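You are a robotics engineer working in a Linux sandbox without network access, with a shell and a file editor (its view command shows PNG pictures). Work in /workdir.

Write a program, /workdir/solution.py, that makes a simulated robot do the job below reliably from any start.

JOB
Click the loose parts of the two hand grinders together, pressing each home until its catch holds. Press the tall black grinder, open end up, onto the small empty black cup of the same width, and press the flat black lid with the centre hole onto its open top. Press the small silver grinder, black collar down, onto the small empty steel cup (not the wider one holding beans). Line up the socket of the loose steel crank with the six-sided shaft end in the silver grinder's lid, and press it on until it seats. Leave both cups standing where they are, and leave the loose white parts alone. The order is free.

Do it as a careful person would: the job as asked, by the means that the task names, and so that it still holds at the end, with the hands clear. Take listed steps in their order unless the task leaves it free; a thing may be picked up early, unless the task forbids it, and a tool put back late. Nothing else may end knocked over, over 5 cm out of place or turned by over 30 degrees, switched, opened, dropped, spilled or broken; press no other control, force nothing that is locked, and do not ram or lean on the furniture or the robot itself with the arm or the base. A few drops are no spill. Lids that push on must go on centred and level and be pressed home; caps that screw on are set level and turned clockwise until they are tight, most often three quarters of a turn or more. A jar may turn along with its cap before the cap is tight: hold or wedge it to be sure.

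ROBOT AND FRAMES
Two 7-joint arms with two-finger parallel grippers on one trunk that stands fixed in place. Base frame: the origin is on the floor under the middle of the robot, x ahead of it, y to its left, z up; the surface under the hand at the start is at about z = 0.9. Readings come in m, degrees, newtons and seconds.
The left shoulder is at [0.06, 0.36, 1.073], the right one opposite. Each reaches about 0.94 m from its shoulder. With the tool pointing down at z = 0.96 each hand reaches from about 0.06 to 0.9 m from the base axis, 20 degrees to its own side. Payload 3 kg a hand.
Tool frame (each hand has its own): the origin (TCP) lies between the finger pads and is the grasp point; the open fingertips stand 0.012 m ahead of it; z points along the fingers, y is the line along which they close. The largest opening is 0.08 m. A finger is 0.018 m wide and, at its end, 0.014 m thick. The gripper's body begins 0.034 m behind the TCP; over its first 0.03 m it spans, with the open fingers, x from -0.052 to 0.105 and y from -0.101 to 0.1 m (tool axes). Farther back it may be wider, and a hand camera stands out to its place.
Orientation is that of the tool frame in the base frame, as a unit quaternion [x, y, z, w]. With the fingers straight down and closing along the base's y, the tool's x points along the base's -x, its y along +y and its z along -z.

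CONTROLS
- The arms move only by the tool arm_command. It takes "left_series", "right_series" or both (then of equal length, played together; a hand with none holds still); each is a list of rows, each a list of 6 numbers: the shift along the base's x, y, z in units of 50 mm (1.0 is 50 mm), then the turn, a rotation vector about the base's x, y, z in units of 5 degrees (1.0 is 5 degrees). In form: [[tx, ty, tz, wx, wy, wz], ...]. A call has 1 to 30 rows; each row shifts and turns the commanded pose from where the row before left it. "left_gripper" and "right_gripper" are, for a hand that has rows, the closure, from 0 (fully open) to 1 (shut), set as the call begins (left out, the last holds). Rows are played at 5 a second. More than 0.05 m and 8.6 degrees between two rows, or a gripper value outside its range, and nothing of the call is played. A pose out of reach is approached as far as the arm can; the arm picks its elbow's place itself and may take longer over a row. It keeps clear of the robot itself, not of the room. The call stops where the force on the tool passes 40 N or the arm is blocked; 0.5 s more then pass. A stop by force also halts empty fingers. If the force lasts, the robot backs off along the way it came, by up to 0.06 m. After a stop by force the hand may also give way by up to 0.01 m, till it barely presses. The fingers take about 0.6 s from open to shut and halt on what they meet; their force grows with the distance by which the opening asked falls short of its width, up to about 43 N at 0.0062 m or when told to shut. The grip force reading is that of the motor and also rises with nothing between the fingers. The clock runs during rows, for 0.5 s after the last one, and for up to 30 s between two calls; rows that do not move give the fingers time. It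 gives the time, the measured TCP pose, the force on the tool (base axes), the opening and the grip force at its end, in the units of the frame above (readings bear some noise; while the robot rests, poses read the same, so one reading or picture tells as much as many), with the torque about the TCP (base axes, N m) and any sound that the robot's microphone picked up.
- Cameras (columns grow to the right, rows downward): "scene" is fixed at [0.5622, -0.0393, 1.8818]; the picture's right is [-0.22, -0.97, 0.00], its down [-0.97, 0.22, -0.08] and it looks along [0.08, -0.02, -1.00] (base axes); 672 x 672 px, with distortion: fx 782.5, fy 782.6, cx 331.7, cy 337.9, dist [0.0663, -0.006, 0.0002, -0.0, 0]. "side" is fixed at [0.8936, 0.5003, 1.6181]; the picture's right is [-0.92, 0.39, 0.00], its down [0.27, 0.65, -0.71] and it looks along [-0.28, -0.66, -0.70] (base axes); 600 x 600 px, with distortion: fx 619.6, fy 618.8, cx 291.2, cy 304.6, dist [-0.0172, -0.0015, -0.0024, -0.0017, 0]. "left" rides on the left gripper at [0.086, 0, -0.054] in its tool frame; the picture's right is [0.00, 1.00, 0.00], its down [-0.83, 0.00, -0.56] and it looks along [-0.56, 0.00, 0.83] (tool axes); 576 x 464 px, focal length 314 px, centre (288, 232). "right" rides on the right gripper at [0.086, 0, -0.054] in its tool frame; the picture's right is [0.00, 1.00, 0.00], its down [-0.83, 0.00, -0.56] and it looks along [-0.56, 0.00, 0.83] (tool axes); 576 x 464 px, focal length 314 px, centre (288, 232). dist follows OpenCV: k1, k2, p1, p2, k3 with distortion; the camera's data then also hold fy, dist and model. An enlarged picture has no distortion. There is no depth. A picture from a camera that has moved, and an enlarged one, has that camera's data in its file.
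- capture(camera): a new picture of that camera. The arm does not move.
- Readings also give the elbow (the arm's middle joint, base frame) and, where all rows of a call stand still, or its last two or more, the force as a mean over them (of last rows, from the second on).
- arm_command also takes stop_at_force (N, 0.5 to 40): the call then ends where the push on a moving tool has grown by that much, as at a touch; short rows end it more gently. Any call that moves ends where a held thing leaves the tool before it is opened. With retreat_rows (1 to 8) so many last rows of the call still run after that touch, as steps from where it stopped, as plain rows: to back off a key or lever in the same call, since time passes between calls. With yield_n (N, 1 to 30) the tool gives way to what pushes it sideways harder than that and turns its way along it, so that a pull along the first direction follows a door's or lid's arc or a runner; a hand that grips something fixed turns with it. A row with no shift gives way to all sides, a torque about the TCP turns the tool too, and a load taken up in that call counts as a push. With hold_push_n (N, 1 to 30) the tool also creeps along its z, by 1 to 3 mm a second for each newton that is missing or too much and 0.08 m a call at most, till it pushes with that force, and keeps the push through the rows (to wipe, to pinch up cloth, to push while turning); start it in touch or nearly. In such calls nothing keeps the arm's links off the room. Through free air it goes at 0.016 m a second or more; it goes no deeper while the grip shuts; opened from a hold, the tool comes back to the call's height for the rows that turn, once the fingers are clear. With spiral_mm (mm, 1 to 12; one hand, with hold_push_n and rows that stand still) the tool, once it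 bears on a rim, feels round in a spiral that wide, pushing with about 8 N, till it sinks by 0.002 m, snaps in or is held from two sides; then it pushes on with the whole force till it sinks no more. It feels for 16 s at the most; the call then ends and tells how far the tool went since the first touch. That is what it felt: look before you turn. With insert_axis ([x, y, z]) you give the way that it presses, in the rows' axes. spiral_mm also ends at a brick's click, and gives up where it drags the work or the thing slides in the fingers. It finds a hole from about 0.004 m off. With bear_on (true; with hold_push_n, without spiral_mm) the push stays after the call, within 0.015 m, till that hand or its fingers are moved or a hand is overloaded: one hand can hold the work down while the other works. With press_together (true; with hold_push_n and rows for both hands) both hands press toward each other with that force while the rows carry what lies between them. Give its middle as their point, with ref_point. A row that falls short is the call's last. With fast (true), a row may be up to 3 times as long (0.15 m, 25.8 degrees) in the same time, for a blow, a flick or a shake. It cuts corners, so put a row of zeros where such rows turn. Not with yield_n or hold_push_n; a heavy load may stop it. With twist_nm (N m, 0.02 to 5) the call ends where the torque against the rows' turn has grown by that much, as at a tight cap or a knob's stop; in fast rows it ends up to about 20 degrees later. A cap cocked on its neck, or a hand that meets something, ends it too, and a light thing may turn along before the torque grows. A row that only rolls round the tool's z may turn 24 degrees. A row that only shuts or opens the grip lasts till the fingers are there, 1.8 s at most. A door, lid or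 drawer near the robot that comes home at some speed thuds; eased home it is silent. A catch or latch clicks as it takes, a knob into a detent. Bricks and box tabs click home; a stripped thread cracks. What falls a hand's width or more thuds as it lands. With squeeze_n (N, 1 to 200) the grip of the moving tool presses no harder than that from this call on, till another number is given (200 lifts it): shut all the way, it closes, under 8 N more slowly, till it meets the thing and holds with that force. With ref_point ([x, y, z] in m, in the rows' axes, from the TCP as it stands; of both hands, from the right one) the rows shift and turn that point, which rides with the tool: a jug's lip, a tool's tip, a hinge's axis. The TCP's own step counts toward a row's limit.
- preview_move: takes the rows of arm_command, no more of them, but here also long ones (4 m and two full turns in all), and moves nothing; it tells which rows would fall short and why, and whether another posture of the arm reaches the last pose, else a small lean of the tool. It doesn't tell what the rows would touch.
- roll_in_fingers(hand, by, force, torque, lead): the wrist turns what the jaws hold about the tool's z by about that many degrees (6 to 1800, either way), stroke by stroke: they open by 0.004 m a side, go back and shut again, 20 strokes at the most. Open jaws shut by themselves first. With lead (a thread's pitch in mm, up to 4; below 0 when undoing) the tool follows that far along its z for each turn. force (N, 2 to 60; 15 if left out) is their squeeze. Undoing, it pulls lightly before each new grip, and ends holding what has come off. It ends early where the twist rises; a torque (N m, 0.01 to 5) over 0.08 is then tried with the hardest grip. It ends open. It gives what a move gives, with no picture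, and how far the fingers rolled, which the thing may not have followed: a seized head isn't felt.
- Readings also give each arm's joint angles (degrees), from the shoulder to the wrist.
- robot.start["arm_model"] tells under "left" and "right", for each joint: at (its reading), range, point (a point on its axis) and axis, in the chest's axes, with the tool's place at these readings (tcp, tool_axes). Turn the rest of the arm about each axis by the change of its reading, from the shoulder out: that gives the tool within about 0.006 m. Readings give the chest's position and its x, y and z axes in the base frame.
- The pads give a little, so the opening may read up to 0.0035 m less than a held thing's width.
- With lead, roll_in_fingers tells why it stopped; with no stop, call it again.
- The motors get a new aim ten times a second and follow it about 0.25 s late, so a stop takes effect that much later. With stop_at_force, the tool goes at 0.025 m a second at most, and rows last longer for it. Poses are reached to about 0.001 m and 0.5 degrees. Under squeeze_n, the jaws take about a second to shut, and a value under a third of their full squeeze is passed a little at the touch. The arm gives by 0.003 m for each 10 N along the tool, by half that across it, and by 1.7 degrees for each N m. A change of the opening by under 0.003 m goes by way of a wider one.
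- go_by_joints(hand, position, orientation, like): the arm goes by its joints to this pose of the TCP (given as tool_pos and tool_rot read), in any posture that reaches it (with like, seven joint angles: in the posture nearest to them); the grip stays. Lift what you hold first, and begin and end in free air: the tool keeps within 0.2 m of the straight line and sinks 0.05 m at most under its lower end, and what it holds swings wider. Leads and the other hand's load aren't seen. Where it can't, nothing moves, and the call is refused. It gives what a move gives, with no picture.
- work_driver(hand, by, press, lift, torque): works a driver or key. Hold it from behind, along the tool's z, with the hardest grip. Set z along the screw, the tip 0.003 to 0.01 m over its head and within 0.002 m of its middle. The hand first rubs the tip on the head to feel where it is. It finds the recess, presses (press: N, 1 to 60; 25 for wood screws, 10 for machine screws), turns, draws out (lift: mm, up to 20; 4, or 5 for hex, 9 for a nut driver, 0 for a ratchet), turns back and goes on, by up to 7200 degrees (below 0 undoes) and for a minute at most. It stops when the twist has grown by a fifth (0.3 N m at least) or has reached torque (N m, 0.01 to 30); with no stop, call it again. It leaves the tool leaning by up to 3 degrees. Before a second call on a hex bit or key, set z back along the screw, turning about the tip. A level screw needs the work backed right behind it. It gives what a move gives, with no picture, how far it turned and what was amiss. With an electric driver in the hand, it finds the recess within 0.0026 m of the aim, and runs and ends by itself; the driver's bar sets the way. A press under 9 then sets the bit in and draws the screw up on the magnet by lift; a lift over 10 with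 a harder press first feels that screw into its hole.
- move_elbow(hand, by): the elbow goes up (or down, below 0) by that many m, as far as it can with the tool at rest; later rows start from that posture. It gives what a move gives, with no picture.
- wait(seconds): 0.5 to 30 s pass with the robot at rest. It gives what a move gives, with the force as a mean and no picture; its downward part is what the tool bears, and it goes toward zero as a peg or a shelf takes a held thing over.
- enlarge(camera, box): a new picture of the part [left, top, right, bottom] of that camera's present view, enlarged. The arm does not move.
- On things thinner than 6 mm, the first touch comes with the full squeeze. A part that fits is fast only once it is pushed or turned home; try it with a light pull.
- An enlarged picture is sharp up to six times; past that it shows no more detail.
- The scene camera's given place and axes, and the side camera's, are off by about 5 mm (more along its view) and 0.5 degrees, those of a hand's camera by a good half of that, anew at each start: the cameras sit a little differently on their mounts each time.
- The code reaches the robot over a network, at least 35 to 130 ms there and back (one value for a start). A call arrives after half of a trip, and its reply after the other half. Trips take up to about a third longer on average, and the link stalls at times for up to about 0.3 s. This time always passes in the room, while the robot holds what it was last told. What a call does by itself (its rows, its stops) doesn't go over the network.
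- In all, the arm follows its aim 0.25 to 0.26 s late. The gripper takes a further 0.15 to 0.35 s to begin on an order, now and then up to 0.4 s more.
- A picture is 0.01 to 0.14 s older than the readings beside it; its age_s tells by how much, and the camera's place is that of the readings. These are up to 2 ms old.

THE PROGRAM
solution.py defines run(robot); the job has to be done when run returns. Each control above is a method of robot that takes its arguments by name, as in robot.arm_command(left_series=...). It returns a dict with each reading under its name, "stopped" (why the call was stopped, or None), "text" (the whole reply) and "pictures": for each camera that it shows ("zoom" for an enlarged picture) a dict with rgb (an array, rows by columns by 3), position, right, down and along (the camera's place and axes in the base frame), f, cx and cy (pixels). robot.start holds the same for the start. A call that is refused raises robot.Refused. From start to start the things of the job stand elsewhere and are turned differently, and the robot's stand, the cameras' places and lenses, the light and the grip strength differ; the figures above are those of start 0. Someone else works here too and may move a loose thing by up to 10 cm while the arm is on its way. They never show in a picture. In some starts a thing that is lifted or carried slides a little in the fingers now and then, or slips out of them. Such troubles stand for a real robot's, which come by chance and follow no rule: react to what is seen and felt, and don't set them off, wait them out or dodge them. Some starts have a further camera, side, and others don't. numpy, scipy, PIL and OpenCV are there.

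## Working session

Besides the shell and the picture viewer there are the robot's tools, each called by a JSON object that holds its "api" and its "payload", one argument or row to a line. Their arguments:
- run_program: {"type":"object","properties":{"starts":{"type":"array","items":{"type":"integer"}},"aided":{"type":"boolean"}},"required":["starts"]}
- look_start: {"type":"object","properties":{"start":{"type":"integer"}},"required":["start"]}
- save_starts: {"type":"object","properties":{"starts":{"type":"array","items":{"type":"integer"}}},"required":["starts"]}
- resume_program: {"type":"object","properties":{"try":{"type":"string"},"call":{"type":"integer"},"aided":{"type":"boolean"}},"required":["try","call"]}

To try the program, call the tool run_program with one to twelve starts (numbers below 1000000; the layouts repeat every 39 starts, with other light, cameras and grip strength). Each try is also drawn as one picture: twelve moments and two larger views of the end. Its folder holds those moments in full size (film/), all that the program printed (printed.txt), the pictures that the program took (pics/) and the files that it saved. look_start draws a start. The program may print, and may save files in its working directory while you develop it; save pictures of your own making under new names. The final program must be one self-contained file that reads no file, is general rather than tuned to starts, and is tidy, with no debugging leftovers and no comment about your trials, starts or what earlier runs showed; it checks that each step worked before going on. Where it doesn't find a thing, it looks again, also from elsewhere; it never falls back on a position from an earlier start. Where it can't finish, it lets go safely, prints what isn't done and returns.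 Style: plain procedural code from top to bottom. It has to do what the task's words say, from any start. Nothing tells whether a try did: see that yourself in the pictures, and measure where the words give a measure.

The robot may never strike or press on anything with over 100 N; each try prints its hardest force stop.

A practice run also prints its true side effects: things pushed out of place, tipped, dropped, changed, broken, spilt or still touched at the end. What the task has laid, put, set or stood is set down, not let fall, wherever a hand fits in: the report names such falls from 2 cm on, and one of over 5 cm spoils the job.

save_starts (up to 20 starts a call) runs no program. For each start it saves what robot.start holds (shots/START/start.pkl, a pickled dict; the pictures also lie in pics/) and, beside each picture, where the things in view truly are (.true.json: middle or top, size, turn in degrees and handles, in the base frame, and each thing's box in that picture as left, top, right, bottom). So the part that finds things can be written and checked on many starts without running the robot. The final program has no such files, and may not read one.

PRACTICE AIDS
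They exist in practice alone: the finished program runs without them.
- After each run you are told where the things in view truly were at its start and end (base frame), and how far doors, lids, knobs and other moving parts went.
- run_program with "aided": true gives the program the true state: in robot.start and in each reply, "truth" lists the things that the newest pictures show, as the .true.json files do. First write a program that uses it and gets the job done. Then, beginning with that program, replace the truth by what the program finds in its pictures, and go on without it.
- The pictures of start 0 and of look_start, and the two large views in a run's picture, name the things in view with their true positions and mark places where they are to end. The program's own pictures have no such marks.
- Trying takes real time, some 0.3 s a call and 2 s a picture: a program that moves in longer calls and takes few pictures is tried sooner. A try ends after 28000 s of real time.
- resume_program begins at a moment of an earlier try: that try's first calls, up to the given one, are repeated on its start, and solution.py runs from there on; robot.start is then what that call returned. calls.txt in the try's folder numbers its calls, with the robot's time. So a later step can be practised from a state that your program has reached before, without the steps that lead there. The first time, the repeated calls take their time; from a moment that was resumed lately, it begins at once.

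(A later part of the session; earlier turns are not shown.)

```bash
cd /workdir; cat src/b_see.py src/dbg.py src/x_aid.py
```

```text
# ---------------------------------------------------------------- pictures

def mounted(view, mount):
    """Place and axes of the camera of a view; a hand camera's follow from the tool and its mount."""
    if view["hand"] is None:
        return view["position"], np.array([view["right"], view["down"], view["along"]]).T
    place, axes = view["tool"]
    tilt = Rotation.from_rotvec(mount[3:]).as_matrix()
    return place + axes @ (CAMERA_PLACE + mount[:3]), axes @ tilt @ CAMERA_AXES


def camera_of(view):
    return mounted(view, state["mount"].get(view["hand"]))


def project(view, points):
    """Pixels (column, row) at which the points show; those behind the camera land far outside."""
    place, axes = camera_of(view)
    local = (np.asarray(points) - place) @ axes
    flat = local[..., :2] / np.maximum(local[..., 2:], 1e-4)
    if view.get("dist") is not None:
        square = np.minimum((flat ** 2).sum(-1, keepdims=True), 1)
        flat = flat * (1 + view["dist"][0] * square + view["dist"][1] * square ** 2)
    return flat * [view["f"], view.get("fy", view["f"])] + [view["cx"] - 0.5, view["cy"] - 0.5]


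def onto_plane(view, pixels, height, camera=None):
    """Where the sight lines through the pixels of a hand camera meet a level plane."""
    place, axes = camera or camera_of(view)
    flat = (pixels - [view["cx"] - 0.5, view["cy"] - 0.5]) / view["f"]
    rays = np.c_[flat, np.ones(len(flat))] @ axes.T
    return place + rays * (height - place[2]) / rays[:, 2:]


def as_view(reply, picture, hand):
    state["truth"] = reply.get("truth")  #DBG
    view = dict(picture, hand=hand, tool=tool_pose(hand) if hand else None)
    keep(view)  #DBG
    return with_maps(view)


def with_maps(view):
    """Add brightness, greyness (high on steel, below zero on wood) and woodiness to a view."""
    red, green, blue = cv2.split(cv2.GaussianBlur(view["rgb"].astype(np.float32), (0, 0), 0.8))
    view["light"] = (red + green + blue) / 3
    view["grey"] = blue - 0.55 * red
    view["wood"] = (red - blue) / (red + 25)
    return view


def capture(robot, camera):
    reply = robot.capture(camera=camera)
    return as_view(reply, reply["pictures"][camera], camera if camera in HANDS else None)


def close_up(robot, hand, points):
    """An enlarged picture from the hand's camera that just takes in the points."""
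    plain = dict(robot.start["pictures"][hand], hand=hand, tool=tool_pose(hand))
    size = np.array(plain["rgb"].shape[1::-1], float)
    pixels = np.clip(project(plain, points), 0, size)
    half = size / 2 * np.clip((np.ptp(pixels, axis=0) / size).max(), 1 / 6, 0.95)
    middle = np.clip((pixels.min(0) + pixels.max(0)) / 2, half, size - half)
    reply = robot.enlarge(camera=hand, box=[float(edge) for edge in np.r_[middle - half, middle + half]])
    return as_view(reply, reply["pictures"]["zoom"], hand)


def sample(image, pixels):
    """The image's values at the pixels, NaN outside of it."""
    return ndimage.map_coordinates(image, [pixels[..., 1], pixels[..., 0]], order=1, cval=np.nan)


def edges_across(view, image, points, outward, span):
    """Per point, the pixel within span along outward where the image falls most, and that fall."""
    start = project(view, points)
    way = project(view, points + 0.0005 * outward) - start
    scale = np.linalg.norm(way, axis=1, keepdims=True) / 0.0005
    reach = np.maximum(span * scale, 2.5)
    steps = np.arange(-reach.max() - 3, reach.max() + 3, 0.25)
    lines = start[:, None] + steps[:, None] * (way / scale / 0.0005)[:, None]
    fall = -4 * np.nan_to_num(ndimage.gaussian_filter1d(sample(image, lines), 3, axis=1, order=1))
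    fall[np.abs(steps) > reach] = 0
    best = fall.argmax(1)
    return lines[np.arange(len(best)), best], fall.max(1)


# ---------------------------------------------------------------- measuring round tops

def ring_score(values, cell):
    """For a level map: how well a circle of the grinders' radius, falling outward, fits each cell."""
    smooth = cv2.GaussianBlur(np.nan_to_num(values, nan=np.nanmedian(values)), (0, 0), 0.9)
    slope = np.stack([cv2.Sobel(smooth, cv2.CV_32F, 1, 0), cv2.Sobel(smooth, cv2.CV_32F, 0, 1)]) / 8
    steep = np.hypot(*slope)
    slope = slope / (steep + 2.5 * np.median(steep) + 0.5)
    half = int(RADIUS / cell) + 3
    across, along = np.meshgrid(*[np.arange(-half, half + 1.0)] * 2)
    away = np.hypot(across, along) + 1e-9
    ring = np.exp(-0.5 * ((away - RADIUS / cell) / 0.7) ** 2)
    return sum(cv2.filter2D(part, -1, (-ring * way / away / ring.sum()).astype(np.float32))
               for part, way in zip(slope, (across, along)))


def level_grid(low, high, height, cell):
    """Points on a level plane; x grows along the columns and y down the rows."""
    x, y = np.meshgrid(np.arange(low[0], high[0], cell), np.arange(low[1], high[1], cell))
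    return np.stack([x, y, np.full_like(x, height)], -1)


def trace_rim(view, guess, search):
    """Pixels on the outline of the round top that is within search of the guess, or None."""
    reach = search + RADIUS + 0.004
    grid = level_grid(guess - reach, guess + reach, guess[2], 0.0007)
    score = ring_score(sample(view["grey"], project(view, grid)), 0.0007)
    score[np.linalg.norm(grid - guess, axis=2) > search] = -1
    fit = np.r_[grid.reshape(-1, 3)[score.argmax(), :2], RADIUS]
    outward = circle([0, 0, 0], 1)
    for span in (0.0018, 0.001, 0.0006):
        pixels, fall = edges_across(view, view["grey"], np.r_[fit[:2], guess[2]] + fit[2] * outward, outward, span)
        flat = onto_plane(view, pixels, guess[2])[:, :2]

        def misses(fit):
            return (np.linalg.norm(flat - fit[:2], axis=1) - fit[2]) * (fall > 1.5)

        fit = least_squares(misses, fit, loss="cauchy", f_scale=0.0001, x_scale=0.001).x
    good = (fall > 1.5) & (np.abs(misses(fit)) < 0.0002)
    print("   rim", view.get("id"), (fit * 1000).round(2), round(score.max(), 2), good.mean().round(2))  #DBG
    return pixels[good] if good.mean() > 0.55 and abs(fit[2] - RADIUS) < 0.0018 else None


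def rim_misses(traces, rim, mount=None):
    """How far the traced pixels lie off a level circle (x, y, z, radius), as the cameras see it."""
    misses = []
    for view, pixels in traces:
        camera = camera_of(view) if mount is None else mounted(view, mount)
        out = onto_plane(view, pixels, rim[2], camera) - rim[:3]
        sight = (rim[:3] - camera[0]) / np.linalg.norm(rim[:3] - camera[0])
        away = np.linalg.norm(out, axis=1)
        misses.append((away - rim[3]) * np.sqrt(1 - (out @ sight / away) ** 2) / np.sqrt(len(pixels)))
    return np.concatenate(misses)


def viewpoints(hand, spot, headings=range(-180, 180, 20), leans=range(-45, 31, 15)):
    """Tool poses, in reach and in free air, from which the camera sees the spot past the fingers."""
    columns, found = obstacles(), []
    for heading in headings:
        for lean in leans:
            axes = attitude(bearing(hand, spot) + heading, lean)
            for distance, angle in ((0.15, 44), (0.17, 34), (0.2, 20), (0.24, 36)):
                sight = axes @ [-np.sin(np.radians(angle)), 0, np.cos(np.radians(angle))]
                place = spot - distance * sight - axes @ CAMERA_PLACE
                if -sight[2] < 0.6 or not in_reach(hand, place, axes):
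                    continue
                line = np.c_[spot + 0.01 * UP - np.linspace(0.05, distance, 8)[:, None] * sight, np.full(8, 0.024)]
                if clearance(hand, place, axes, columns) > 0.02 and gap_to(columns, line) > 0:
                    found.append({"pose": (place, axes), "sight": sight, "distance": distance,
                                  "slant": np.degrees(np.arccos(min(1, -sight[2]))),
                                  "angles": tool_angles(hand, place, axes), "angle": angle})
    return found


def best_viewpoints(hand, spot, heading):
    """A steep viewpoint, and a second one from another side near the heading the hand will need."""
    found = viewpoints(hand, spot)
    if not found:
        raise RuntimeError("no viewpoint is in reach")
    first = min(found, key=lambda one: one["slant"] + 200 * one["distance"] + 0.05 * abs(one["angles"][0] - heading))

    def cost(one):
        apart = np.degrees(np.arccos(np.clip(one["sight"] @ first["sight"], -1, 1)))
        return (3 * max(0, 28 - apart) + 0.5 * one["slant"] + 200 * one["distance"]
                + 0.3 * abs(one["angles"][0] - heading))

    return [first, min(found, key=cost)]


def look_at_rim(robot, hand, viewpoint, guess, search):
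    travel(robot, hand, *viewpoint["pose"])
    view = close_up(robot, hand, circle(guess, RADIUS + search + 0.004))
    pixels = trace_rim(view, guess, search)
    if pixels is None:
        return None
    flat = onto_plane(view, pixels, guess[2])
    fit = least_squares(lambda fit: np.linalg.norm(flat[:, :2] - fit[:2], axis=1) - fit[2],
                        np.r_[guess[:2], RADIUS], x_scale=0.001).x
    guess[:2] = fit[:2]
    return view, pixels


def measure_top(robot, hand, name, heading):
    """Measure the middle of a thing's round top from two sides; raises if it is not there."""
    thing = state["things"][name]
    guess, traces = thing["place"].copy(), []
    for viewpoint in best_viewpoints(hand, guess, heading):
        traces.append(look_at_rim(robot, hand, viewpoint, guess, 0.004 if traces else 0.015))
        if traces[-1] is None:
            raise RuntimeError(f"the {name} is not where it was seen")
    fit = least_squares(lambda rim: rim_misses(traces, rim), np.r_[guess, RADIUS], x_scale=0.001)
    print("   top", name, (fit.x * 1000).round(2), (np.linalg.norm(fit.fun) * 1000).round(3))  #DBG
    if np.linalg.norm(fit.fun) > 0.0006 or abs(fit.x[3] - RADIUS) > 0.0008 or abs(fit.x[2] - guess[2]) > 0.003:
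        raise RuntimeError(f"the {name} does not look as it should")
    thing["place"] = fit.x[:3]


def calibrate(robot, hand, name):
    """Find how the camera truly sits on the hand, from views all round a thing's round top."""
    guess = state["things"][name]["place"].copy()
    found = [one for one in viewpoints(hand, guess) if one["slant"] < 46]
    if len(found) < 7:
        raise RuntimeError(f"too few viewpoints round the {name}")
    traits = np.array([np.r_[one["pose"][1].ravel(), one["angle"] / 30, one["distance"] / 0.1] for one in found])
    chosen = [0]
    while len(chosen) < 7:
        chosen.append(np.linalg.norm(traits[:, None] - traits[chosen], axis=2).min(1).argmax())
    traces = []
    for viewpoint in sorted((found[index] for index in chosen), key=lambda one: WRIST_SIGN[hand] * one["angles"][0]):
        traces.append(look_at_rim(robot, hand, viewpoint, guess, 0.012 if any(traces) else 0.02))
    traces = [one for one in traces if one]
    if len(traces) < 6:
        raise RuntimeError(f"the {name} is not where it was seen")
    weights = np.repeat([0.0001 / 0.003, 0.0001 / 0.005], 3)
    fit = least_squares(lambda x: np.r_[rim_misses(traces, x[:4], x[4:]), x[4:] * weights],
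                        np.r_[guess, RADIUS, np.zeros(6)], x_scale=0.001)
    print("   cal", hand, (fit.x * 1000).round(2), (np.linalg.norm(fit.fun) * 1000).round(3))  #DBG
    if np.linalg.norm(fit.fun) > 0.0007 or abs(fit.x[3] - RADIUS) > 0.0008:
        raise RuntimeError(f"the views of the {name} do not agree")
    state["mount"][hand] = fit.x[4:]
    state["things"][name]["place"] = fit.x[:3]
import pickle, os  #DBG
np.set_printoptions(precision=4, suppress=True, linewidth=200)  #DBG
def trace(hand, r, options):  #DBG
    extra = [l[:150] for l in r['text'].split('\n') if not l.startswith(('time_s', 'left_', 'right_', 'chest', 'stopped')) and 'joints allow' not in l]  #DBG
    print(f"{r['time_s']:.1f}", hand[0], *r[hand + '_tool_pos'], tool_angles(hand, *tool_pose(hand)).round(1), 'F', *r[hand + '_contact_force'], 'T', *r[hand + '_torque'], 'g', r[hand + '_finger_gap'], options or '', (r['stopped'] or '')[:130], extra or '')  #DBG
def keep(view):  #DBG
    state['n'] = state.get('n', 0) + 1  #DBG
    view['id'] = state['n']  #DBG
    d = dict(view, truth=state['truth'], mount={k: v.copy() for k, v in state['mount'].items()}, table=state['table'], time=state['reply']['time_s'], held=pickle.loads(pickle.dumps(state['held'])), things=pickle.loads(pickle.dumps(state['things'])), gap=view['hand'] and opening_of(view['hand']))  #DBG
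    d['rgb'] = cv2.imencode('.png', view['rgb'])[1]  #DBG
    pickle.dump(d, open(f"view_{state['n']:03d}.pkl", 'wb'))  #DBG
NAMES={'tall grinder catch cup':'black cup','small grinder catch cup':'steel cup','tall grinder lid':'lid','tall coffee grinder':'black grinder','small grinder lid':'silver grinder'}
def from_truth(truth):
    for t in truth or []:
        if t['name'] in NAMES:
            state['things'][NAMES[t['name']]]={'place':np.array([*t['centre'][:2],t['foot_top_z'][1]]),'tilt':t['tilt'],'yaw':t['yaw']}
        if t['name']=='small grinder crank handle':
            A=turn('ZY',[t['yaw'],t['tilt']])
            state['things']['crank']={'place':np.array(t['centre'])+A@[-0.0485,0,0.0035],'axes':A}
def init(robot):
    state.update(reply=robot.start,mount={h:np.zeros(6) for h in HANDS},table=0.9,things={},held={h:None for h in HANDS},clicks=0,clutter=np.zeros((0,4)))
    from_truth(robot.start['truth'])
    g=state['things']['black grinder']['place']
    state['clutter']=np.array([[g[0]-0.111,g[1]+0.445,0.055,1.125],[g[0]-0.12,g[1]-0.57,0.056,0.983],[g[0]+0.24,g[1]+0.16,0.03,0.96]])
def show(robot,hand,names):
    truth=state['truth'] or []
    p,A=tool_pose(hand)
    for t in truth:
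        if t['name'] in names: print('   TRUE',t['name'],t['centre'],t.get('yaw'),t.get('tilt'),'in tool',((np.array(t['centre'])-p)@A*1000).round(1))
```

```bash
cd /workdir; cat src/x_run1.py; cat dev.py vm.py mont.py
```

```text
def balls_of(name):
    if name=='crank': return CRANK_BALLS
    if name=='lid': return np.c_[circle([0,0,-0.006],0.015,8),np.full(8,0.009)]
    return np.array([[0,0,-z,0.025] for z in np.linspace(0.015,HEIGHT[name]-0.02,6)])
def plan(name,seat,seat_top,hexa=None):
    part=state['things'][name]; best=None
    cols=obstacles([name]); cols2=obstacles([name,seat]); balls=balls_of(name)
    leans=range(0,46,5) if 'grinder' in name else range(-45,16,5) if name=='lid' else range(-25,41,5)
    for hand in HANDS:
        for lean in leans:
            A=attitude(0,lean); a=np.radians(abs(lean))
            low=FINGERTIP*np.cos(a)+0.009*np.sin(a)
            p=np.array([0,0,-0.018]) if 'grinder' in name else np.array([0,0,low-0.0075-0.005*np.sin(a)]) if name=='lid' else np.array([0.002,0,low-0.006-0.005*np.sin(a)])
            if 'grinder' not in name: p[0]-=(0.012*np.sin(a)-0.006*np.sin(a)*2)*np.sign(lean)
            load=np.c_[(balls[:,:3]-p)@A,balls[:,3]]
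            def cost(P,R,cols,load,op,rise):
                q,B=P+R@p,R@A
                if not in_reach(hand,q+rise*UP,B): return 1e9
                c=min(clearance(hand,q+d*UP,B,cols,op,load) for d in (0,rise))
                tw=abs(tool_angles(hand,q,B)[0]-bearing(hand,q))
                return (1e9 if c<0.003 else 0)+3000*max(0,0.025-c)+0.03*tw+300*max(0,stretch(hand,q,B)-0.66)
            op=0.03 if name=='crank' else 0.07
            picks=[part['axes']] if name=='crank' else [turn('z',y) for y in range(0,360,10)]
            puts=[turn('z',hexa+y) for y in range(0,360,60)] if name=='crank' else picks
            c1=[cost(part['place'],R,cols,None,op,0.04) for R in picks]; c2=[cost(seat_top,R,cols2,load,op,0.04) for R in puts]
            tot=min(c1)+min(c2)+0.4*abs(lean)
            if best is None or tot<best['cost']: best=dict(cost=tot,hand=hand,lean=lean,p=p,A=A,pick=picks[np.argmin(c1)],put=puts[np.argmin(c2)],load=load,op=op)
    print('PLAN',name,best['hand'],best['lean'],round(best['cost'],1))
    return best
TN={'black grinder':'tall coffee grinder','silver grinder':'small coffee grinder','lid':'tall grinder lid','crank':'small grinder crank handle'}
def step(robot,name,seat,up):
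    T=state['things']
    def seat_top(): return T[seat]['place']+up*UP
    hexa=T[seat].get('yaw')
    pl=plan(name,seat,seat_top(),hexa); hand=pl['hand']
    park(robot,'left' if hand=='right' else 'right')
    head=tool_angles(hand,T[name]['place'],pl['pick']@pl['A'])[0]
    measure_top(robot,hand,seat,head)
    if name=='crank':
        for v in best_viewpoints(hand,T[name]['place']+0.03*T[name]['axes'][:,0],head):
            travel(robot,hand,*v['pose']); close_up(robot,hand,T[name]['place']+np.array([[-.025,-.02,0],[-.025,.02,0],[.12,.02,0.03],[.12,-.02,0.03]])@T[name]['axes'].T)
        keepseat=T[seat].copy(); from_truth([t for t in state['truth'] if 'crank' in t['name']])
    else: measure_top(robot,hand,name,head)
    pl=plan(name,seat,seat_top(),hexa); hand=pl['hand']
    q,B=T[name]['place']+pl['pick']@pl['p'],pl['pick']@pl['A']
    travel(robot,hand,q+0.05*UP,B)
    set_jaws(robot,hand,pl['op'])
    capture(robot,hand); show(robot,hand,[TN[name]])
    move(robot,hand,[(q,B)],step=0.015); settle(robot,hand,q,B)
    set_jaws(robot,hand,0)
    q1,B1=tool_pose(hand)
    p=(T[name]['place']-q1)@B1; p[1]=0; A=B1.T@pl['pick']
    state['held'][hand]=dict(name=name,width=opening_of(hand),balls=pl['load'],place=p,axes=A)
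    def inhand():
        q,B=tool_pose(hand); close_up(robot,hand,q+(state['held'][hand]['balls'][:,:3][:,None]+circle([0,0,0],0.03,8)).reshape(-1,3)@B.T); show(robot,hand,[TN[name]])
    inhand()
    shift(robot,hand,0.04*UP,0.015); check_load(hand); inhand()
    B=pl['put']@A.T; q=seat_top()-B@p
    drop={'lid':LID_LIP+0.004,'crank':0.013}.get(name,COLLAR)
    travel(robot,hand,q+(drop+0.02)*UP,B); inhand()
    close_up(robot,hand,circle(T[seat]['place'],0.035)); show(robot,hand,[k for k,v in NAMES.items() if v==seat])
    d0={'lid':LID_LIP+0.002,'crank':0.015}.get(name,0.019)
    move(robot,hand,[(q+d0*UP,B)],step=0.01); settle(robot,hand,q+d0*UP,B)
    print('aim',q); c0=state['clicks']
    shift(robot,hand,-(d0+0.004)*UP,0.002,stop_at_force=7); print('LEFT',((tool_pose(hand)[0]-q)*1000).round(1),state['clicks']-c0)
    if 'grinder' in name and state['clicks']==c0:
        play(robot,hand,[np.zeros(6)]*5,hold_push_n=15,spiral_mm=3,insert_axis=[0,0,-1]); print('LEFT',((tool_pose(hand)[0]-q)*1000).round(1),state['clicks']-c0)
    inhand()
    state['held'][hand]=None
    set_jaws(robot,hand,pl['op'])
    shift(robot,hand,0.035*UP); capture(robot,hand); show(robot,hand,[TN[name]])
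    if 'grinder' not in name:
        set_jaws(robot,hand,0)
        a=np.radians(pl['lean']); tip=B@[0.009*np.sign(a)*(abs(a)>0.05),0,0.012]
        qq=seat_top()-tip
        move(robot,hand,[(qq+0.012*UP,B)])
        shift(robot,hand,-0.02*UP,0.002,stop_at_force=12); print('PRESS',((tool_pose(hand)[0]-qq)*1000).round(1),state['clicks']-c0)
        shift(robot,hand,0.04*UP); set_jaws(robot,hand,0.08)
    else: set_jaws(robot,hand,0.08)
    capture(robot,hand); show(robot,hand,[TN[name],'small grinder lid','tall coffee grinder'])
    tr={t['name']:t for t in state['truth']}
    if name=='crank': T[name]={'place':seat_top(),'axes':pl['put']}
    else: T[name]['place']=seat_top()
    if name=='silver grinder': T[name]['yaw']=tr['small coffee grinder']['yaw']
def run(robot):
    init(robot)
    for h in HANDS: park(robot,h)
    for c in ('scene','left','right'): capture(robot,c); from_truth(state['truth'])
    for h,n in (('left','black cup'),('right','steel cup')):
        try: calibrate(robot,h,n)
        except RuntimeError as e:
            print('ERR',e); capture(robot,h); from_truth(state['truth']); calibrate(robot,h,n)
        park(robot,h)
    for a in (('black grinder','black cup',HEIGHT['black grinder']-COLLAR),('silver grinder','steel cup',HEIGHT['silver grinder']-COLLAR),('lid','black grinder',0.007),('crank','silver grinder',0.002)):
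        for k in range(2):
            try: step(robot,*a); break
            except RuntimeError as e:
                print('ERR',e)
                for h in HANDS: park(robot,h)
                for c in ('scene','left','right'): capture(robot,c); from_truth(state['truth'])
                print([ (t['name'],t['centre'],t.get('tilt')) for t in state['truth'] if t['name'] in TN.values()])
                if 'slipped' in str(e): return
    for h in HANDS: park(robot,h)
    for c in ('scene','left','right'): capture(robot,c)
import numpy as np, cv2, json, glob, pickle
from scipy.spatial.transform import Rotation as Rot
from scipy.optimize import least_squares
from scipy.ndimage import map_coordinates, gaussian_filter1d
np.set_printoptions(precision=4,suppress=True,linewidth=200)
def load(f):
    f=f.replace('.png','')
    d={k:(np.array(v) if isinstance(v,list) else v) for k,v in json.load(open(f+'.json')).items()}
    d['rgb']=cv2.imread(f+'.png')[:,:,::-1].copy(); return d
def axes(p):
    A=np.array([p['right'],p['down'],p['along']]).T
    u,s,vt=np.linalg.svd(A); return u@vt
def proj(p,P,cal=np.zeros(6),fs=1):
    A=axes(p); c=p['position']+A@cal[:3]; A=A@Rot.from_rotvec(cal[3:6]).as_matrix()
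    q=(np.asarray(P)-c)@A
    return q[...,:2]/q[...,2:]*p['f']*fs+[p['cx']-.5,p['cy']-.5]
def circ(c,r,n=90):
    a=np.arange(n)*2*np.pi/n; return np.array(c)+r*np.c_[np.cos(a),np.sin(a),0*a]
def chroma(rgb):
    x=cv2.GaussianBlur(rgb.astype(np.float32),(0,0),1); return (x[...,0]-x[...,2])/(x.max(2)+25)
def ortho(p,O,U,V,ur,vr,s=12,cal=np.zeros(6),tick=5):
    u=np.arange(ur[0]*s,ur[1]*s)/s/1000; v=np.arange(vr[1]*s,vr[0]*s,-1)/s/1000
    P=np.array(O)+u[None,:,None]*np.array(U)+v[:,None,None]*np.array(V)
    uv=proj(p,P,cal).astype(np.float32)
    im=cv2.remap(p['rgb'][:,:,::-1].copy(),uv[...,0],uv[...,1],cv2.INTER_CUBIC)
    for a in range(ur[0],ur[1]):
        if a%tick==0:
            cv2.putText(im,str(a),((a-ur[0])*s-8,12),0,.4,(255,0,0))
            for b in range(vr[0],vr[1]):
                if b%tick==0: cv2.circle(im,((a-ur[0])*s,(vr[1]-b)*s),1,(0,0,255),-1)
    for b in range(vr[0],vr[1]):
        if b%tick==0: cv2.putText(im,str(b),(0,(vr[1]-b)*s+4),0,.4,(255,0,0))
    return im
def view(f):
    d=pickle.load(open(f,'rb')); d['rgb']=cv2.imdecode(d['rgb'],1); return d
import sys
from dev import *
from mont import mont
run=glob.glob(f'runs/{sys.argv[1]}*')[0]
ids=[]
for a in sys.argv[4:]:
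    ids+=list(range(int(a.split('-')[0]),int(a.split('-')[-1])+1))
ims=[]
for i in ids:
    f=glob.glob(f'{run}/**/view_{i:03d}.pkl',recursive=True)
    if not f: continue
    im=view(f[0])['rgb'][:,:,::-1].copy(); cv2.putText(im,str(i),(5,30),0,1,(255,255,0),2); ims.append(im)
mont(ims,'v/m1.png',int(sys.argv[2]),int(sys.argv[3]) or None)
import sys, cv2, numpy as np
def mont(files,out,cols=3,w=None):
    ims=[cv2.imread(f) if isinstance(f,str) else f for f in files]
    if w: ims=[cv2.resize(i,(w,int(i.shape[0]*w/i.shape[1])),interpolation=cv2.INTER_AREA if w<i.shape[1] else cv2.INTER_CUBIC) for i in ims]
    H=max(i.shape[0] for i in ims);W=max(i.shape[1] for i in ims)
    rows=(len(ims)+cols-1)//cols
    M=np.zeros((rows*H,cols*W,3),np.uint8)
    for k,i in enumerate(ims): M[k//cols*H:k//cols*H+i.shape[0],k%cols*W:k%cols*W+i.shape[1]]=i
    cv2.imwrite(out,M)
if __name__=='__main__':
    mont(sys.argv[4:],sys.argv[1],int(sys.argv[2]),int(sys.argv[3]) or None)
```

```bash
cd /workdir; python3 mont.py v/m1.png 2 672 start0/pics/000_scene.png start0/pics/000_side.png; python3 vm.py 007 3 576 1-3 5 56 57; cp v/m1.png v/m2.png; python3 mont.py v/m1.png 2 672 start0/pics/000_scene.png start0/pics/000_side.png; ls runs/007_start0 | head -20; cat start0/pics/000_scene.true.json | head -c 3500
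```

```text
calls.txt
film
film.png
pics
printed.txt
solution.py
view_001.pkl
view_002.pkl
view_003.pkl
view_004.pkl
view_005.pkl
view_006.pkl
view_007.pkl
view_008.pkl
view_009.pkl
view_010.pkl
view_011.pkl
view_012.pkl
view_013.pkl
view_014.pklcat: start0/pics/000_scene.true.json: No such file or directory
```

View /workdir/v/m1.png

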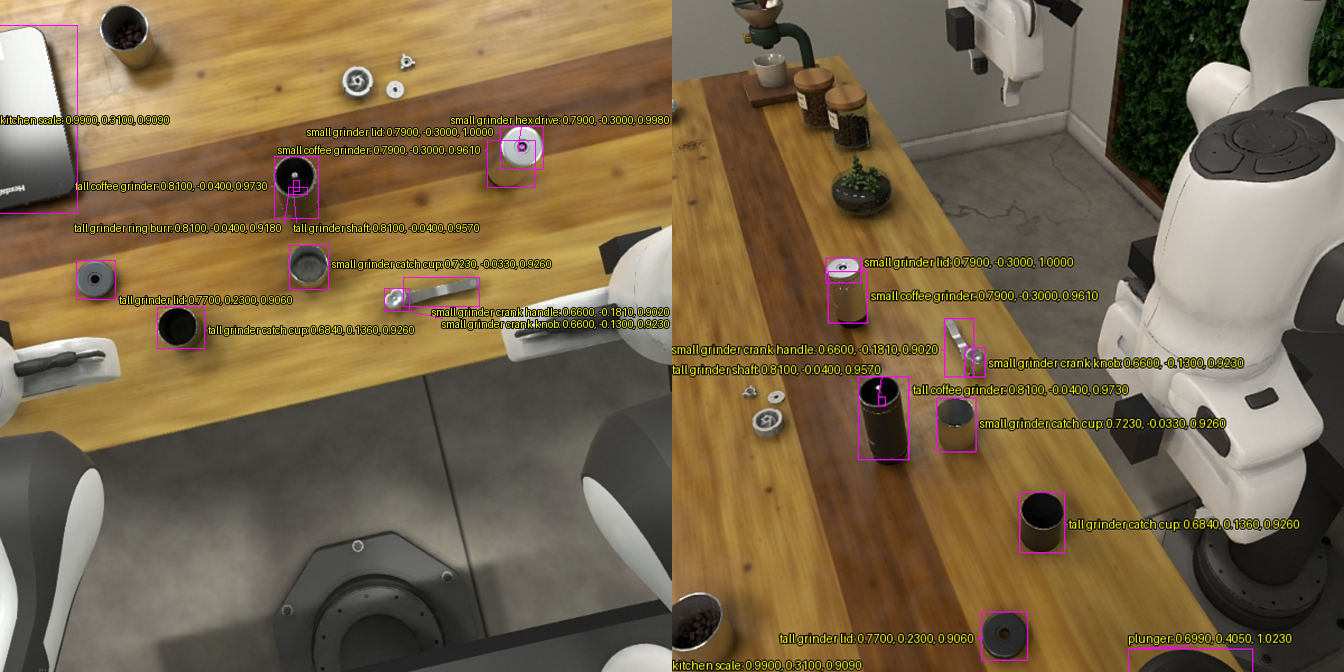

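View /workdir/v/m2.png

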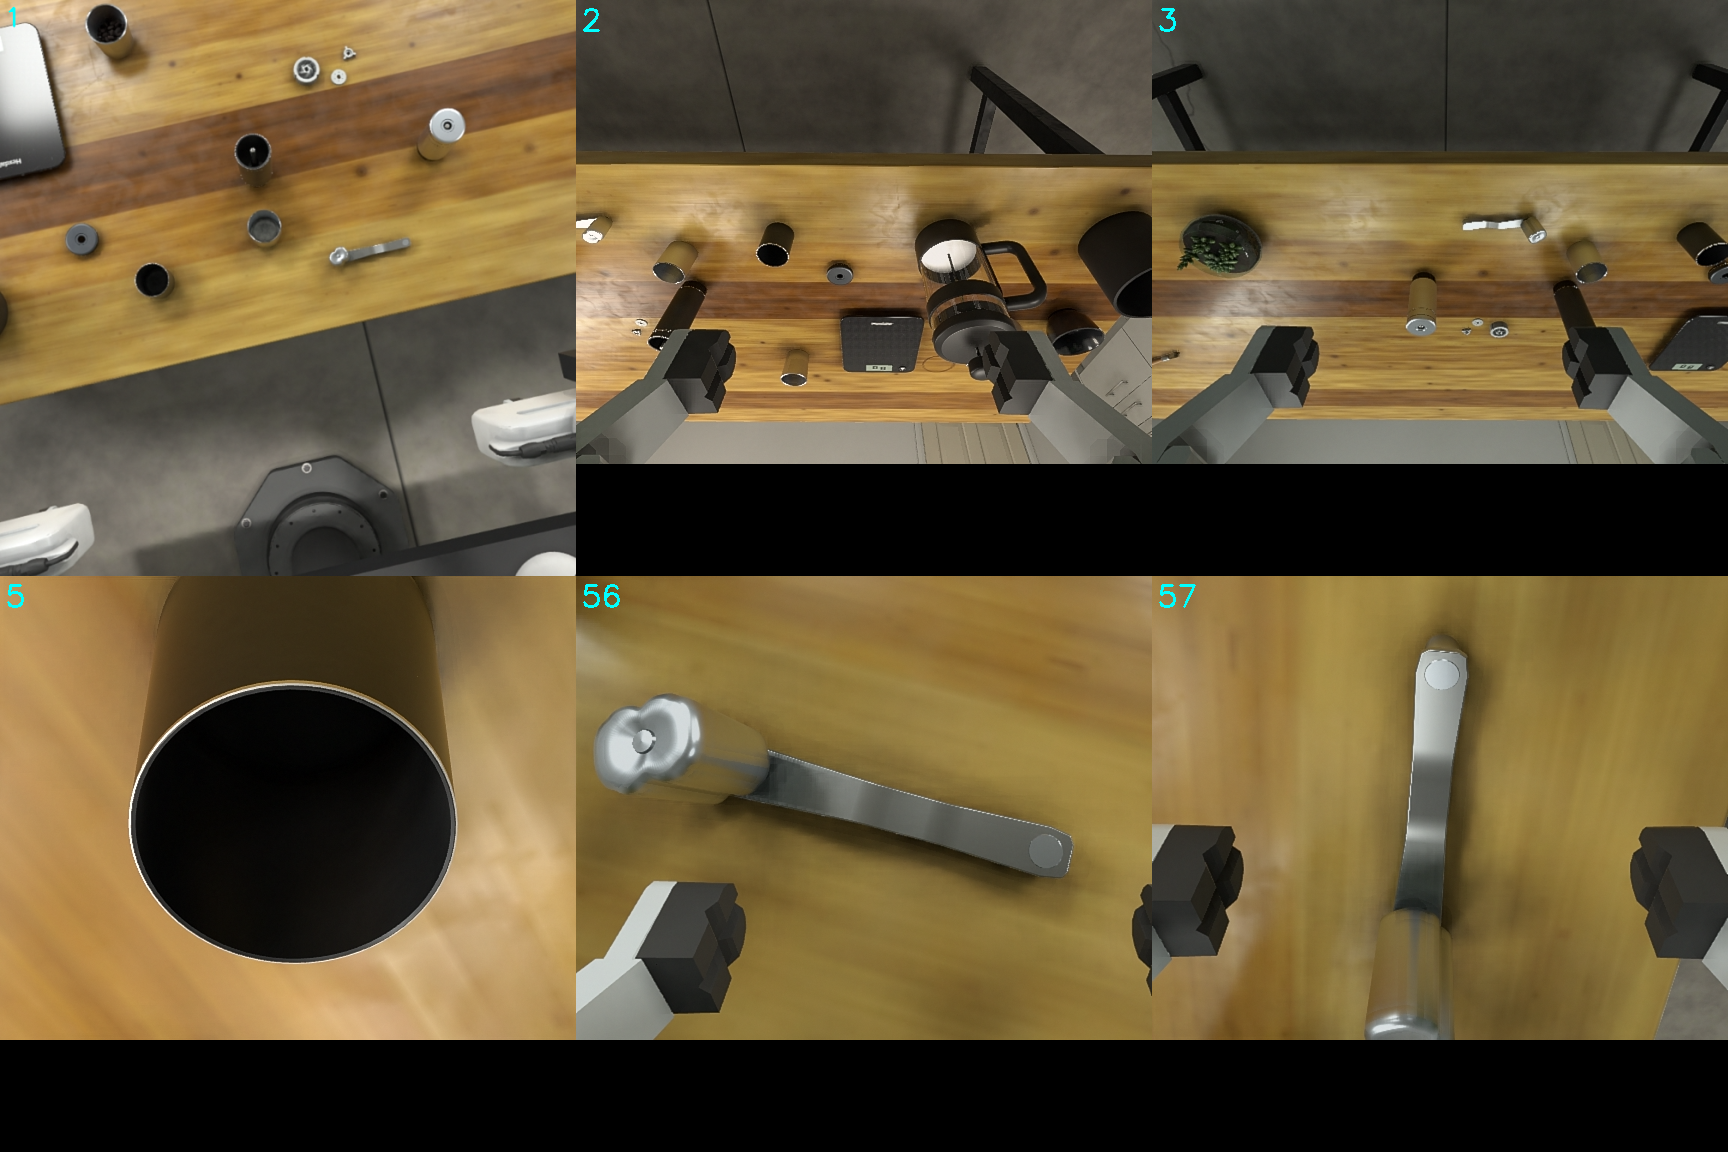

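```bash
cd /workdir; grep -n "PLAN\|aim\|LEFT\|PRESS\|ERR" runs/007_start0/printed.txt; sed -n '/PLAN lid/,$p' runs/007_start0/printed.txt | cut -c1-230 | head -120
```

```text
37:PLAN black grinder right 25 10.1
48:PLAN black grinder right 25 10.1
63:aim [0.6842 0.136  1.0336]
65:LEFT [-0.7  0.2  2.2] 0
67:LEFT [2.1 0.8 2.2] 0
74:PLAN silver grinder right 5 2.3
85:PLAN silver grinder right 5 2.3
105:aim [ 0.7236 -0.0329  1.0158]
107:LEFT [ 0.2  0.9 17.4] 0
109:LEFT [-0.1 -0.7  1.6] 1
118:PLAN lid left 0 0.3
130:PLAN lid left 0 0.3
155:aim [0.686  0.1376 1.0647]
157:LEFT [1.8 1.  5.1] 0
165:PRESS [ 0.3 -0.   5.6] 1
171:PLAN crank right 5 5.1
180:PLAN crank right 5 5.1
199:aim [ 0.7245 -0.0332  1.0441]
201:LEFT [ 0.3  0.6 12.4] 0
209:PRESS [ 0.2  0.1 -1. ] 0
PLAN lid left 0 0.3
176.2 r 0.4487 -0.2704 1.25 [-0.1  0.2 -5. ] F 0.7 -0.6 0.0 T 0.01 0.0 0.01 g 0.0798   
179.7 l 0.6968 0.1581 1.1021 [60.1  0.2 45.1] F -0.3 0.0 -0.9 T 0.01 -0.02 0.03 g 0.0802   
   rim 42 [685.75 137.75  23.95] 0.75 1.0
182.7 l 0.6798 0.1344 1.1072 [ 0.3  0.  15.1] F 0.4 -0.2 -0.2 T 0.0 0.0 0.02 g 0.0802   
   rim 43 [686.78 137.75  23.94] 0.54 1.0
   top black grinder [ 685.73  137.73 1053.05   23.64] 0.049
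186.4 l 0.7711 0.2826 1.038 [89.7 -0.2 15. ] F -0.4 -0.3 0.3 T 0.0 -0.02 -0.03 g 0.0802   
   rim 44 [769.64 230.06  23.12] 0.89 0.98
191.1 l 0.7662 0.23 0.9694 [ 9.5 -0.3 14.9] F -0.4 -0.1 0.4 T 0.02 -0.03 0.0 g 0.0802   
   rim 45 [769.72 229.93  22.96] 0.65 1.0
   top lid [769.65 230.   913.08  23.04] 0.159
PLAN lid left 0 0.3
193.2 l 0.769 0.2299 0.9675 [-0.   0.3  0.1] F -0.6 0.6 0.1 T 0.02 -0.02 0.01 g 0.0802   
195.0 l 0.769 0.2298 0.9675 [-0.   0.3  0.1] F -0.3 0.5 0.1 T 0.01 0.0 -0.01 g 0.0698 {'left_gripper': 0.12499999999999989}  
   TRUE tall grinder lid [0.77, 0.23, 0.906] 90.0 0 in tool [-1.1 -0.2 61.5]
196.6 l 0.7701 0.2303 0.9177 [-0.  -0.3 -0.2] F 0.2 0.5 0.5 T -0.02 0.01 0.0 g 0.0698   
197.6 l 0.7695 0.2297 0.9177 [ 0.1  0.1 -0. ] F 0.7 -0.6 -0.1 T 0.01 0.0 -0.03 g 0.0698   
198.5 l 0.7695 0.2297 0.9178 [-0.   0.1  0. ] F 1.1 -0.2 -1.4 T 0.0 -0.01 -0.04 g 0.0698   
199.4 l 0.7695 0.2305 0.9169 [0.  0.1 0. ] F 0.5 0.2 -0.2 T -0.02 0.0 -0.03 g 0.0698   
200.4 l 0.7692 0.2294 0.9178 [-0.   0.1  0. ] F -0.5 0.4 0.1 T -0.01 -0.01 0.0 g 0.0698   
201.3 l 0.7701 0.23 0.9177 [ 0.  -0.5  0.2] F 0.3 0.6 0.3 T -0.04 0.01 -0.02 g 0.0698   
202.3 l 0.77 0.2299 0.9168 [0.  0.1 0. ] F 0.6 0.2 -0.4 T 0.02 -0.01 0.03 g 0.0698   
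204.1 l 0.7699 0.23 0.9177 [0.  0.1 0. ] F 0.2 0.6 -0.3 T 0.01 0.01 -0.04 g 0.0459 {'left_gripper': 1.0}  
   TRUE tall grinder lid [0.77, 0.23, 0.908] 90.0 0 in tool [-0.1 -0.   9.7]
205.3 l 0.7695 0.2306 0.9575 [-0.   0.1  0. ] F 0.2 0.2 -0.6 T 0.01 0.0 -0.03 g 0.0459   
   TRUE tall grinder lid [0.77, 0.23, 0.947] 90.0 0 in tool [-0.5 -0.6 10.5]
207.9 l 0.6861 0.1381 1.0943 [-19.9   0.2  -0.3] F 0.8 0.5 -0.2 T -0.03 0.01 -0.01 g 0.0459   
   TRUE tall grinder lid [0.686, 0.138, 1.084] 70.0 0 in tool [ 0.1 -0.2 10.3]
   TRUE tall coffee grinder [0.686, 0.138, 1.003] 109.0 0 in tool [ 0.6 -0.4 91.3]
209.4 l 0.686 0.1365 1.0717 [-19.9   0.2   0.2] F 0.9 0.0 -0.3 T -0.02 0.04 0.01 g 0.0459   
210.3 l 0.6863 0.1378 1.0727 [-19.9   0.2   0.2] F 1.2 -0.5 -0.8 T 0.01 0.0 0.01 g 0.0459   
211.3 l 0.6863 0.1374 1.0716 [-20.3  -0.1  -0. ] F 0.7 -1.0 -0.2 T 0.01 0.02 -0.01 g 0.0459   
212.2 l 0.6858 0.1375 1.0715 [-20.3  -0.1  -0. ] F 1.1 0.6 -0.1 T -0.01 0.01 0.01 g 0.0459   
213.2 l 0.6858 0.1375 1.073 [-19.8   0.4  -0.1] F 0.8 1.0 0.5 T -0.02 -0.03 -0.01 g 0.0459   
214.1 l 0.6852 0.1376 1.0718 [-19.8   0.4  -0.1] F -0.3 0.7 0.0 T 0.0 -0.02 -0.02 g 0.0459   
215.1 l 0.6869 0.1373 1.0725 [-19.8  -0.1  -0. ] F 0.3 -0.2 -0.1 T 0.0 0.03 0.02 g 0.0459   
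aim [0.686  0.1376 1.0647]
216.7 l 0.6878 0.1386 1.0698 [-19.8   0.   -0.1] F 0.3 0.0 1.9 T 0.02 -0.03 0.01 g 0.0459 {'stop_at_force': 7} stopped in row 5 (left hand): the force on the tool changed by as much as was asked; the commanded pose now lies on the
LEFT [1.8 1.  5.1] 0
   TRUE tall grinder lid [0.688, 0.139, 1.06] 70.0 0 in tool [-0.   0.4  9.8]
218.6 l 0.6863 0.1377 1.0689 [-19.8  -0.1  -0.1] F 0.2 -0.3 -1.0 T 0.02 -0.02 0.01 g 0.0699 {'left_gripper': 0.12499999999999989}  
219.5 l 0.6871 0.138 1.1038 [-19.8  -0.1  -0.1] F 0.1 0.6 -0.4 T 0.01 0.02 0.0 g 0.0699   
   TRUE tall grinder lid [0.687, 0.138, 1.059] 70.0 9 in tool [ 0.2  0.  44.8]
221.7 l 0.6871 0.1382 1.1038 [-20.   -0.1  -0.1] F 0.4 -1.0 -0.2 T -0.03 0.02 0.0 g 0.0002 {'left_gripper': 1.0}  
222.7 l 0.6856 0.1382 1.0845 [-20.1  -0.    0.1] F 0.2 0.5 0.7 T -0.01 0.02 0.0 g 0.0002   
225.2 l 0.686 0.1377 1.0776 [-20.1   0.3  -0.2] F 1.9 0.0 3.0 T 0.01 -0.03 0.03 g 0.0002 {'stop_at_force': 12} stopped in row 10 (left hand): the force on the tool changed by as much as was asked; the commanded pose now lies on th
PRESS [ 0.3 -0.   5.6] 1
226.4 l 0.685 0.1374 1.1161 [-20.1   0.2   0. ] F 0.2 -0.6 -0.3 T 0.02 0.02 0.05 g 0.0002   
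228.3 l 0.685 0.1374 1.1161 [-20.1   0.2   0. ] F -0.9 -0.1 -0.1 T 0.03 -0.01 0.04 g 0.0798 {'left_gripper': 0.0}  
   TRUE tall coffee grinder [0.685, 0.138, 1.002] 109.0 0 in tool [  0.1   0.1 114.1]
   TRUE tall grinder lid [0.686, 0.138, 1.057] 70.0 9 in tool [-0.8  0.7 59.1]
   TRUE small grinder lid [0.723, -0.033, 1.03] 120.0 0 in tool [ -94.4 -147.2   85.5]
PLAN crank right 5 5.1
231.4 l 0.4504 0.2691 1.2504 [-0.  -0.1 -4.8] F -0.5 0.4 -1.0 T 0.0 -0.01 0.01 g 0.0798   
236.4 r 0.7092 -0.014 1.0848 [126.3   0.1  45. ] F 1.1 0.6 0.2 T -0.03 0.0 -0.05 g 0.0798   
   rim 54 [722.47 -33.16  23.55] 0.92 1.0
238.6 r 0.725 -0.0363 1.091 [106.2  -0.4  15.1] F -1.4 -0.2 0.0 T 0.01 -0.03 -0.01 g 0.0798   
   rim 55 [722.3  -32.19  23.61] 0.85 1.0
   top silver grinder [ 722.53  -33.14 1035.67   23.28] 0.078
243.6 r 0.6361 -0.2043 0.9584 [194.8   0.3  44.9] F 0.4 -0.6 -0.2 T 0.02 0.02 0.01 g 0.0798   
247.8 r 0.6591 -0.2025 0.9655 [95.   0.1 15.2] F 0.4 0.1 0.2 T 0.01 0.03 0.01 g 0.0798   
PLAN crank right 5 5.1
249.5 r 0.6594 -0.2242 0.9709 [90.2 -0.3  6.2] F 0.2 -0.2 -0.8 T 0.0 -0.03 0.02 g 0.0798   
251.4 r 0.6595 -0.2242 0.9709 [90.2 -0.3  6.2] F 0.9 -0.1 -0.4 T 0.01 -0.02 -0.01 g 0.0301 {'right_gripper': 0.625}  
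   TRUE small grinder crank handle [0.66, -0.181, 0.902] 90.0 11 in tool [-50.3  -0.3  63.9]
253.1 r 0.6606 -0.2247 0.92 [90.1  0.2  5.6] F 0.8 0.6 -0.4 T 0.0 0.0 -0.01 g 0.0301   
254.0 r 0.6591 -0.2256 0.9207 [89.6 -0.2  6.2] F -0.4 0.6 0.0 T -0.03 0.03 0.01 g 0.0301   
254.9 r 0.6605 -0.2247 0.9207 [90.1  0.3  6. ] F 0.5 0.5 0.4 T -0.01 0.0 -0.01 g 0.0301   
255.9 r 0.6603 -0.2248 0.9206 [90.2 -0.2  6.2] F -0.5 1.3 0.2 T -0.02 -0.02 -0.03 g 0.0301   
256.8 r 0.6596 -0.2244 0.9199 [90.1 -0.2  5.7] F -0.1 -0.1 -1.1 T 0.0 0.01 0.02 g 0.0301   
257.8 r 0.6595 -0.2254 0.9202 [89.7 -0.1  6.2] F -0.2 -0.3 -0.2 T 0.01 0.01 -0.05 g 0.0301   
258.7 r 0.6607 -0.2248 0.9201 [90.1  0.3  6.1] F 0.3 0.4 0.8 T -0.01 0.01 0.01 g 0.0301   
260.5 r 0.6607 -0.2248 0.9206 [90.1  0.3  6.2] F 0.2 -0.5 1.2 T -0.03 0.01 0.01 g 0.0124 {'right_gripper': 1.0}  
   TRUE small grinder crank handle [0.66, -0.181, 0.902] 91.0 11 in tool [-45.5   0.5  13.8]
261.7 r 0.6612 -0.2246 0.9606 [90.1  0.4  6.1] F 0.6 0.9 -0.8 T -0.02 -0.01 0.01 g 0.0124   
   TRUE small grinder crank handle [0.66, -0.181, 0.942] 91.0 11 in tool [-45.3   1.   13.9]
265.9 r 0.7241 -0.0327 1.0773 [ 0.5 -0.  -5. ] F -0.3 -0.6 -0.2 T 0.01 0.03 0.03 g 0.0124   
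   TRUE small grinder crank handle [0.77, -0.032, 1.068] 1.0 1 in tool [-44.9   0.3  13.3]
   TRUE small grinder lid [0.723, -0.033, 1.03] 120.0 0 in tool [ 5.3 -0.3 47. ]
267.2 r 0.7245 -0.033 1.0592 [-0.1  0.3 -5. ] F 0.2 -0.2 -0.4 T 0.0 0.03 -0.02 g 0.0124   
aim [ 0.7245 -0.0332  1.0441]
268.8 r 0.7248 -0.0326 1.0565 [-0.1  0.3 -5. ] F 0.5 0.1 0.5 T 0.01 0.02 0.02 g 0.0124 {'stop_at_force': 7} stopped in row 5 (right hand): the force on the tool changed by as much as was asked; the commanded pose now lies on the r
LEFT [ 0.3  0.6 12.4] 0
   TRUE small grinder crank handle [0.771, -0.032, 1.047] 0.0 2 in tool [-45.2   0.6  13.5]
270.4 r 0.7247 -0.0336 1.0566 [-0.1  0.3 -5. ] F -0.6 0.4 0.3 T 0.0 0.04 -0.02 g 0.0306 {'right_gripper': 0.625}  
271.3 r 0.7243 -0.0338 1.0919 [-0.1  0.3 -5. ] F -0.1 0.2 0.1 T 0.01 0.01 0.03 g 0.0306   
   TRUE small grinder crank handle [0.754, 0.016, 0.909] -96.0 89 in tool [-13.4  48.7 185.1]
273.3 r 0.7244 -0.0338 1.0914 [ 0.   0.3 -5. ] F -0.1 0.2 -0.2 T -0.03 0.03 -0.01 g 0.0 {'right_gripper': 1.0}  
274.2 r 0.7311 -0.0337 1.0619 [-0.1  0.3 -4.7] F 0.4 -0.1 0.3 T -0.01 0.01 0.01 g 0.0   
277.0 r 0.7307 -0.0331 1.0494 [-0.1  0.3 -4.9] F -0.8 -0.2 11.0 T -0.06 0.08 -0.02 g 0.0 {'stop_at_force': 12}  
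PRESS [ 0.2  0.1 -1. ] 0
278.1 r 0.7309 -0.0334 1.0827 [-0.1  0.3 -4.8] F -0.3 -0.6 0.0 T -0.01 0.01 -0.01 g 0.0   
280.1 r 0.7309 -0.0334 1.0826 [-0.1  0.2 -4.7] F 0.4 0.7 0.4 T 0.0 -0.02 0.01 g 0.0803 {'right_gripper': 0.0}  
   TRUE tall coffee grinder [0.685, 0.138, 1.002] 109.0 0 in tool [ 52.7 171.   77.2]
   TRUE small grinder lid [0.723, -0.033, 1.03] 120.0 0 in tool [12.2  0.2 51.8]
   TRUE small grinder crank handle [0.754, 0.016, 0.909] -96.0 89 in tool [ -8.7  48.7 175.1]
283.9 r 0.4507 -0.2696 1.25 [ 0.2  0.2 -4.9] F 0.4 -0.3 0.1 T 0.0 0.02 0.02 g 0.0803   
```

```bash
cd /workdir; cat runs/007_start0/calls.txt | cut -c1-160 | sed -n '95,260p'
```

```text
95 163.5 s arm_command
96 168.1 s arm_command
97 168.1 s enlarge
98 169.7 s arm_command
99 170.7 s arm_command
100 170.7 s capture
101 172.3 s arm_command
102 172.3 s capture
103 176.2 s arm_command
104 179.7 s arm_command
105 179.7 s enlarge
106 182.7 s arm_command
107 182.8 s enlarge
108 186.4 s arm_command
109 186.5 s enlarge
110 191.1 s arm_command
111 191.1 s enlarge
112 193.2 s arm_command
113 195.0 s arm_command
114 195.0 s capture
115 196.6 s arm_command
116 197.6 s arm_command
117 198.5 s arm_command
118 199.4 s arm_command
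119 200.4 s arm_command
120 201.3 s arm_command
121 202.3 s arm_command
122 204.1 s arm_command
123 204.1 s enlarge
124 205.3 s arm_command
125 205.3 s enlarge
126 207.9 s arm_command
127 207.9 s enlarge
128 208.0 s enlarge
129 209.4 s arm_command
130 210.3 s arm_command
131 211.3 s arm_command
132 212.2 s arm_command
133 213.2 s arm_command
134 214.1 s arm_command
135 215.1 s arm_command
136 216.7 s arm_command
137 216.8 s enlarge
138 218.6 s arm_command
139 219.5 s arm_command
140 219.6 s capture
141 221.7 s arm_command
142 222.7 s arm_command
143 225.2 s arm_command
144 226.4 s arm_command
145 228.3 s arm_command
146 228.4 s capture
147 231.4 s arm_command
148 236.4 s arm_command
149 236.5 s enlarge
150 238.6 s arm_command
151 238.7 s enlarge
152 243.6 s arm_command
153 243.7 s enlarge
154 247.8 s arm_command
155 247.9 s enlarge
156 249.5 s arm_command
157 251.4 s arm_command
158 251.5 s capture
159 253.1 s arm_command
160 254.0 s arm_command
161 254.9 s arm_command
162 255.9 s arm_command
163 256.8 s arm_command
164 257.8 s arm_command
165 258.7 s arm_command
166 260.5 s arm_command
167 260.5 s enlarge
168 261.7 s arm_command
169 261.8 s enlarge
170 265.9 s arm_command
171 266.0 s enlarge
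172 266.1 s enlarge
173 267.2 s arm_command
174 268.8 s arm_command
175 268.8 s enlarge
176 270.4 s arm_command
177 271.3 s arm_command
178 271.5 s capture
179 273.3 s arm_command
180 274.2 s arm_command
181 277.0 s arm_command
182 278.1 s arm_command
183 280.1 s arm_command
184 280.1 s capture
185 283.9 s arm_command
186 283.9 s capture
187 284.0 s capture
188 284.1 s capture
```

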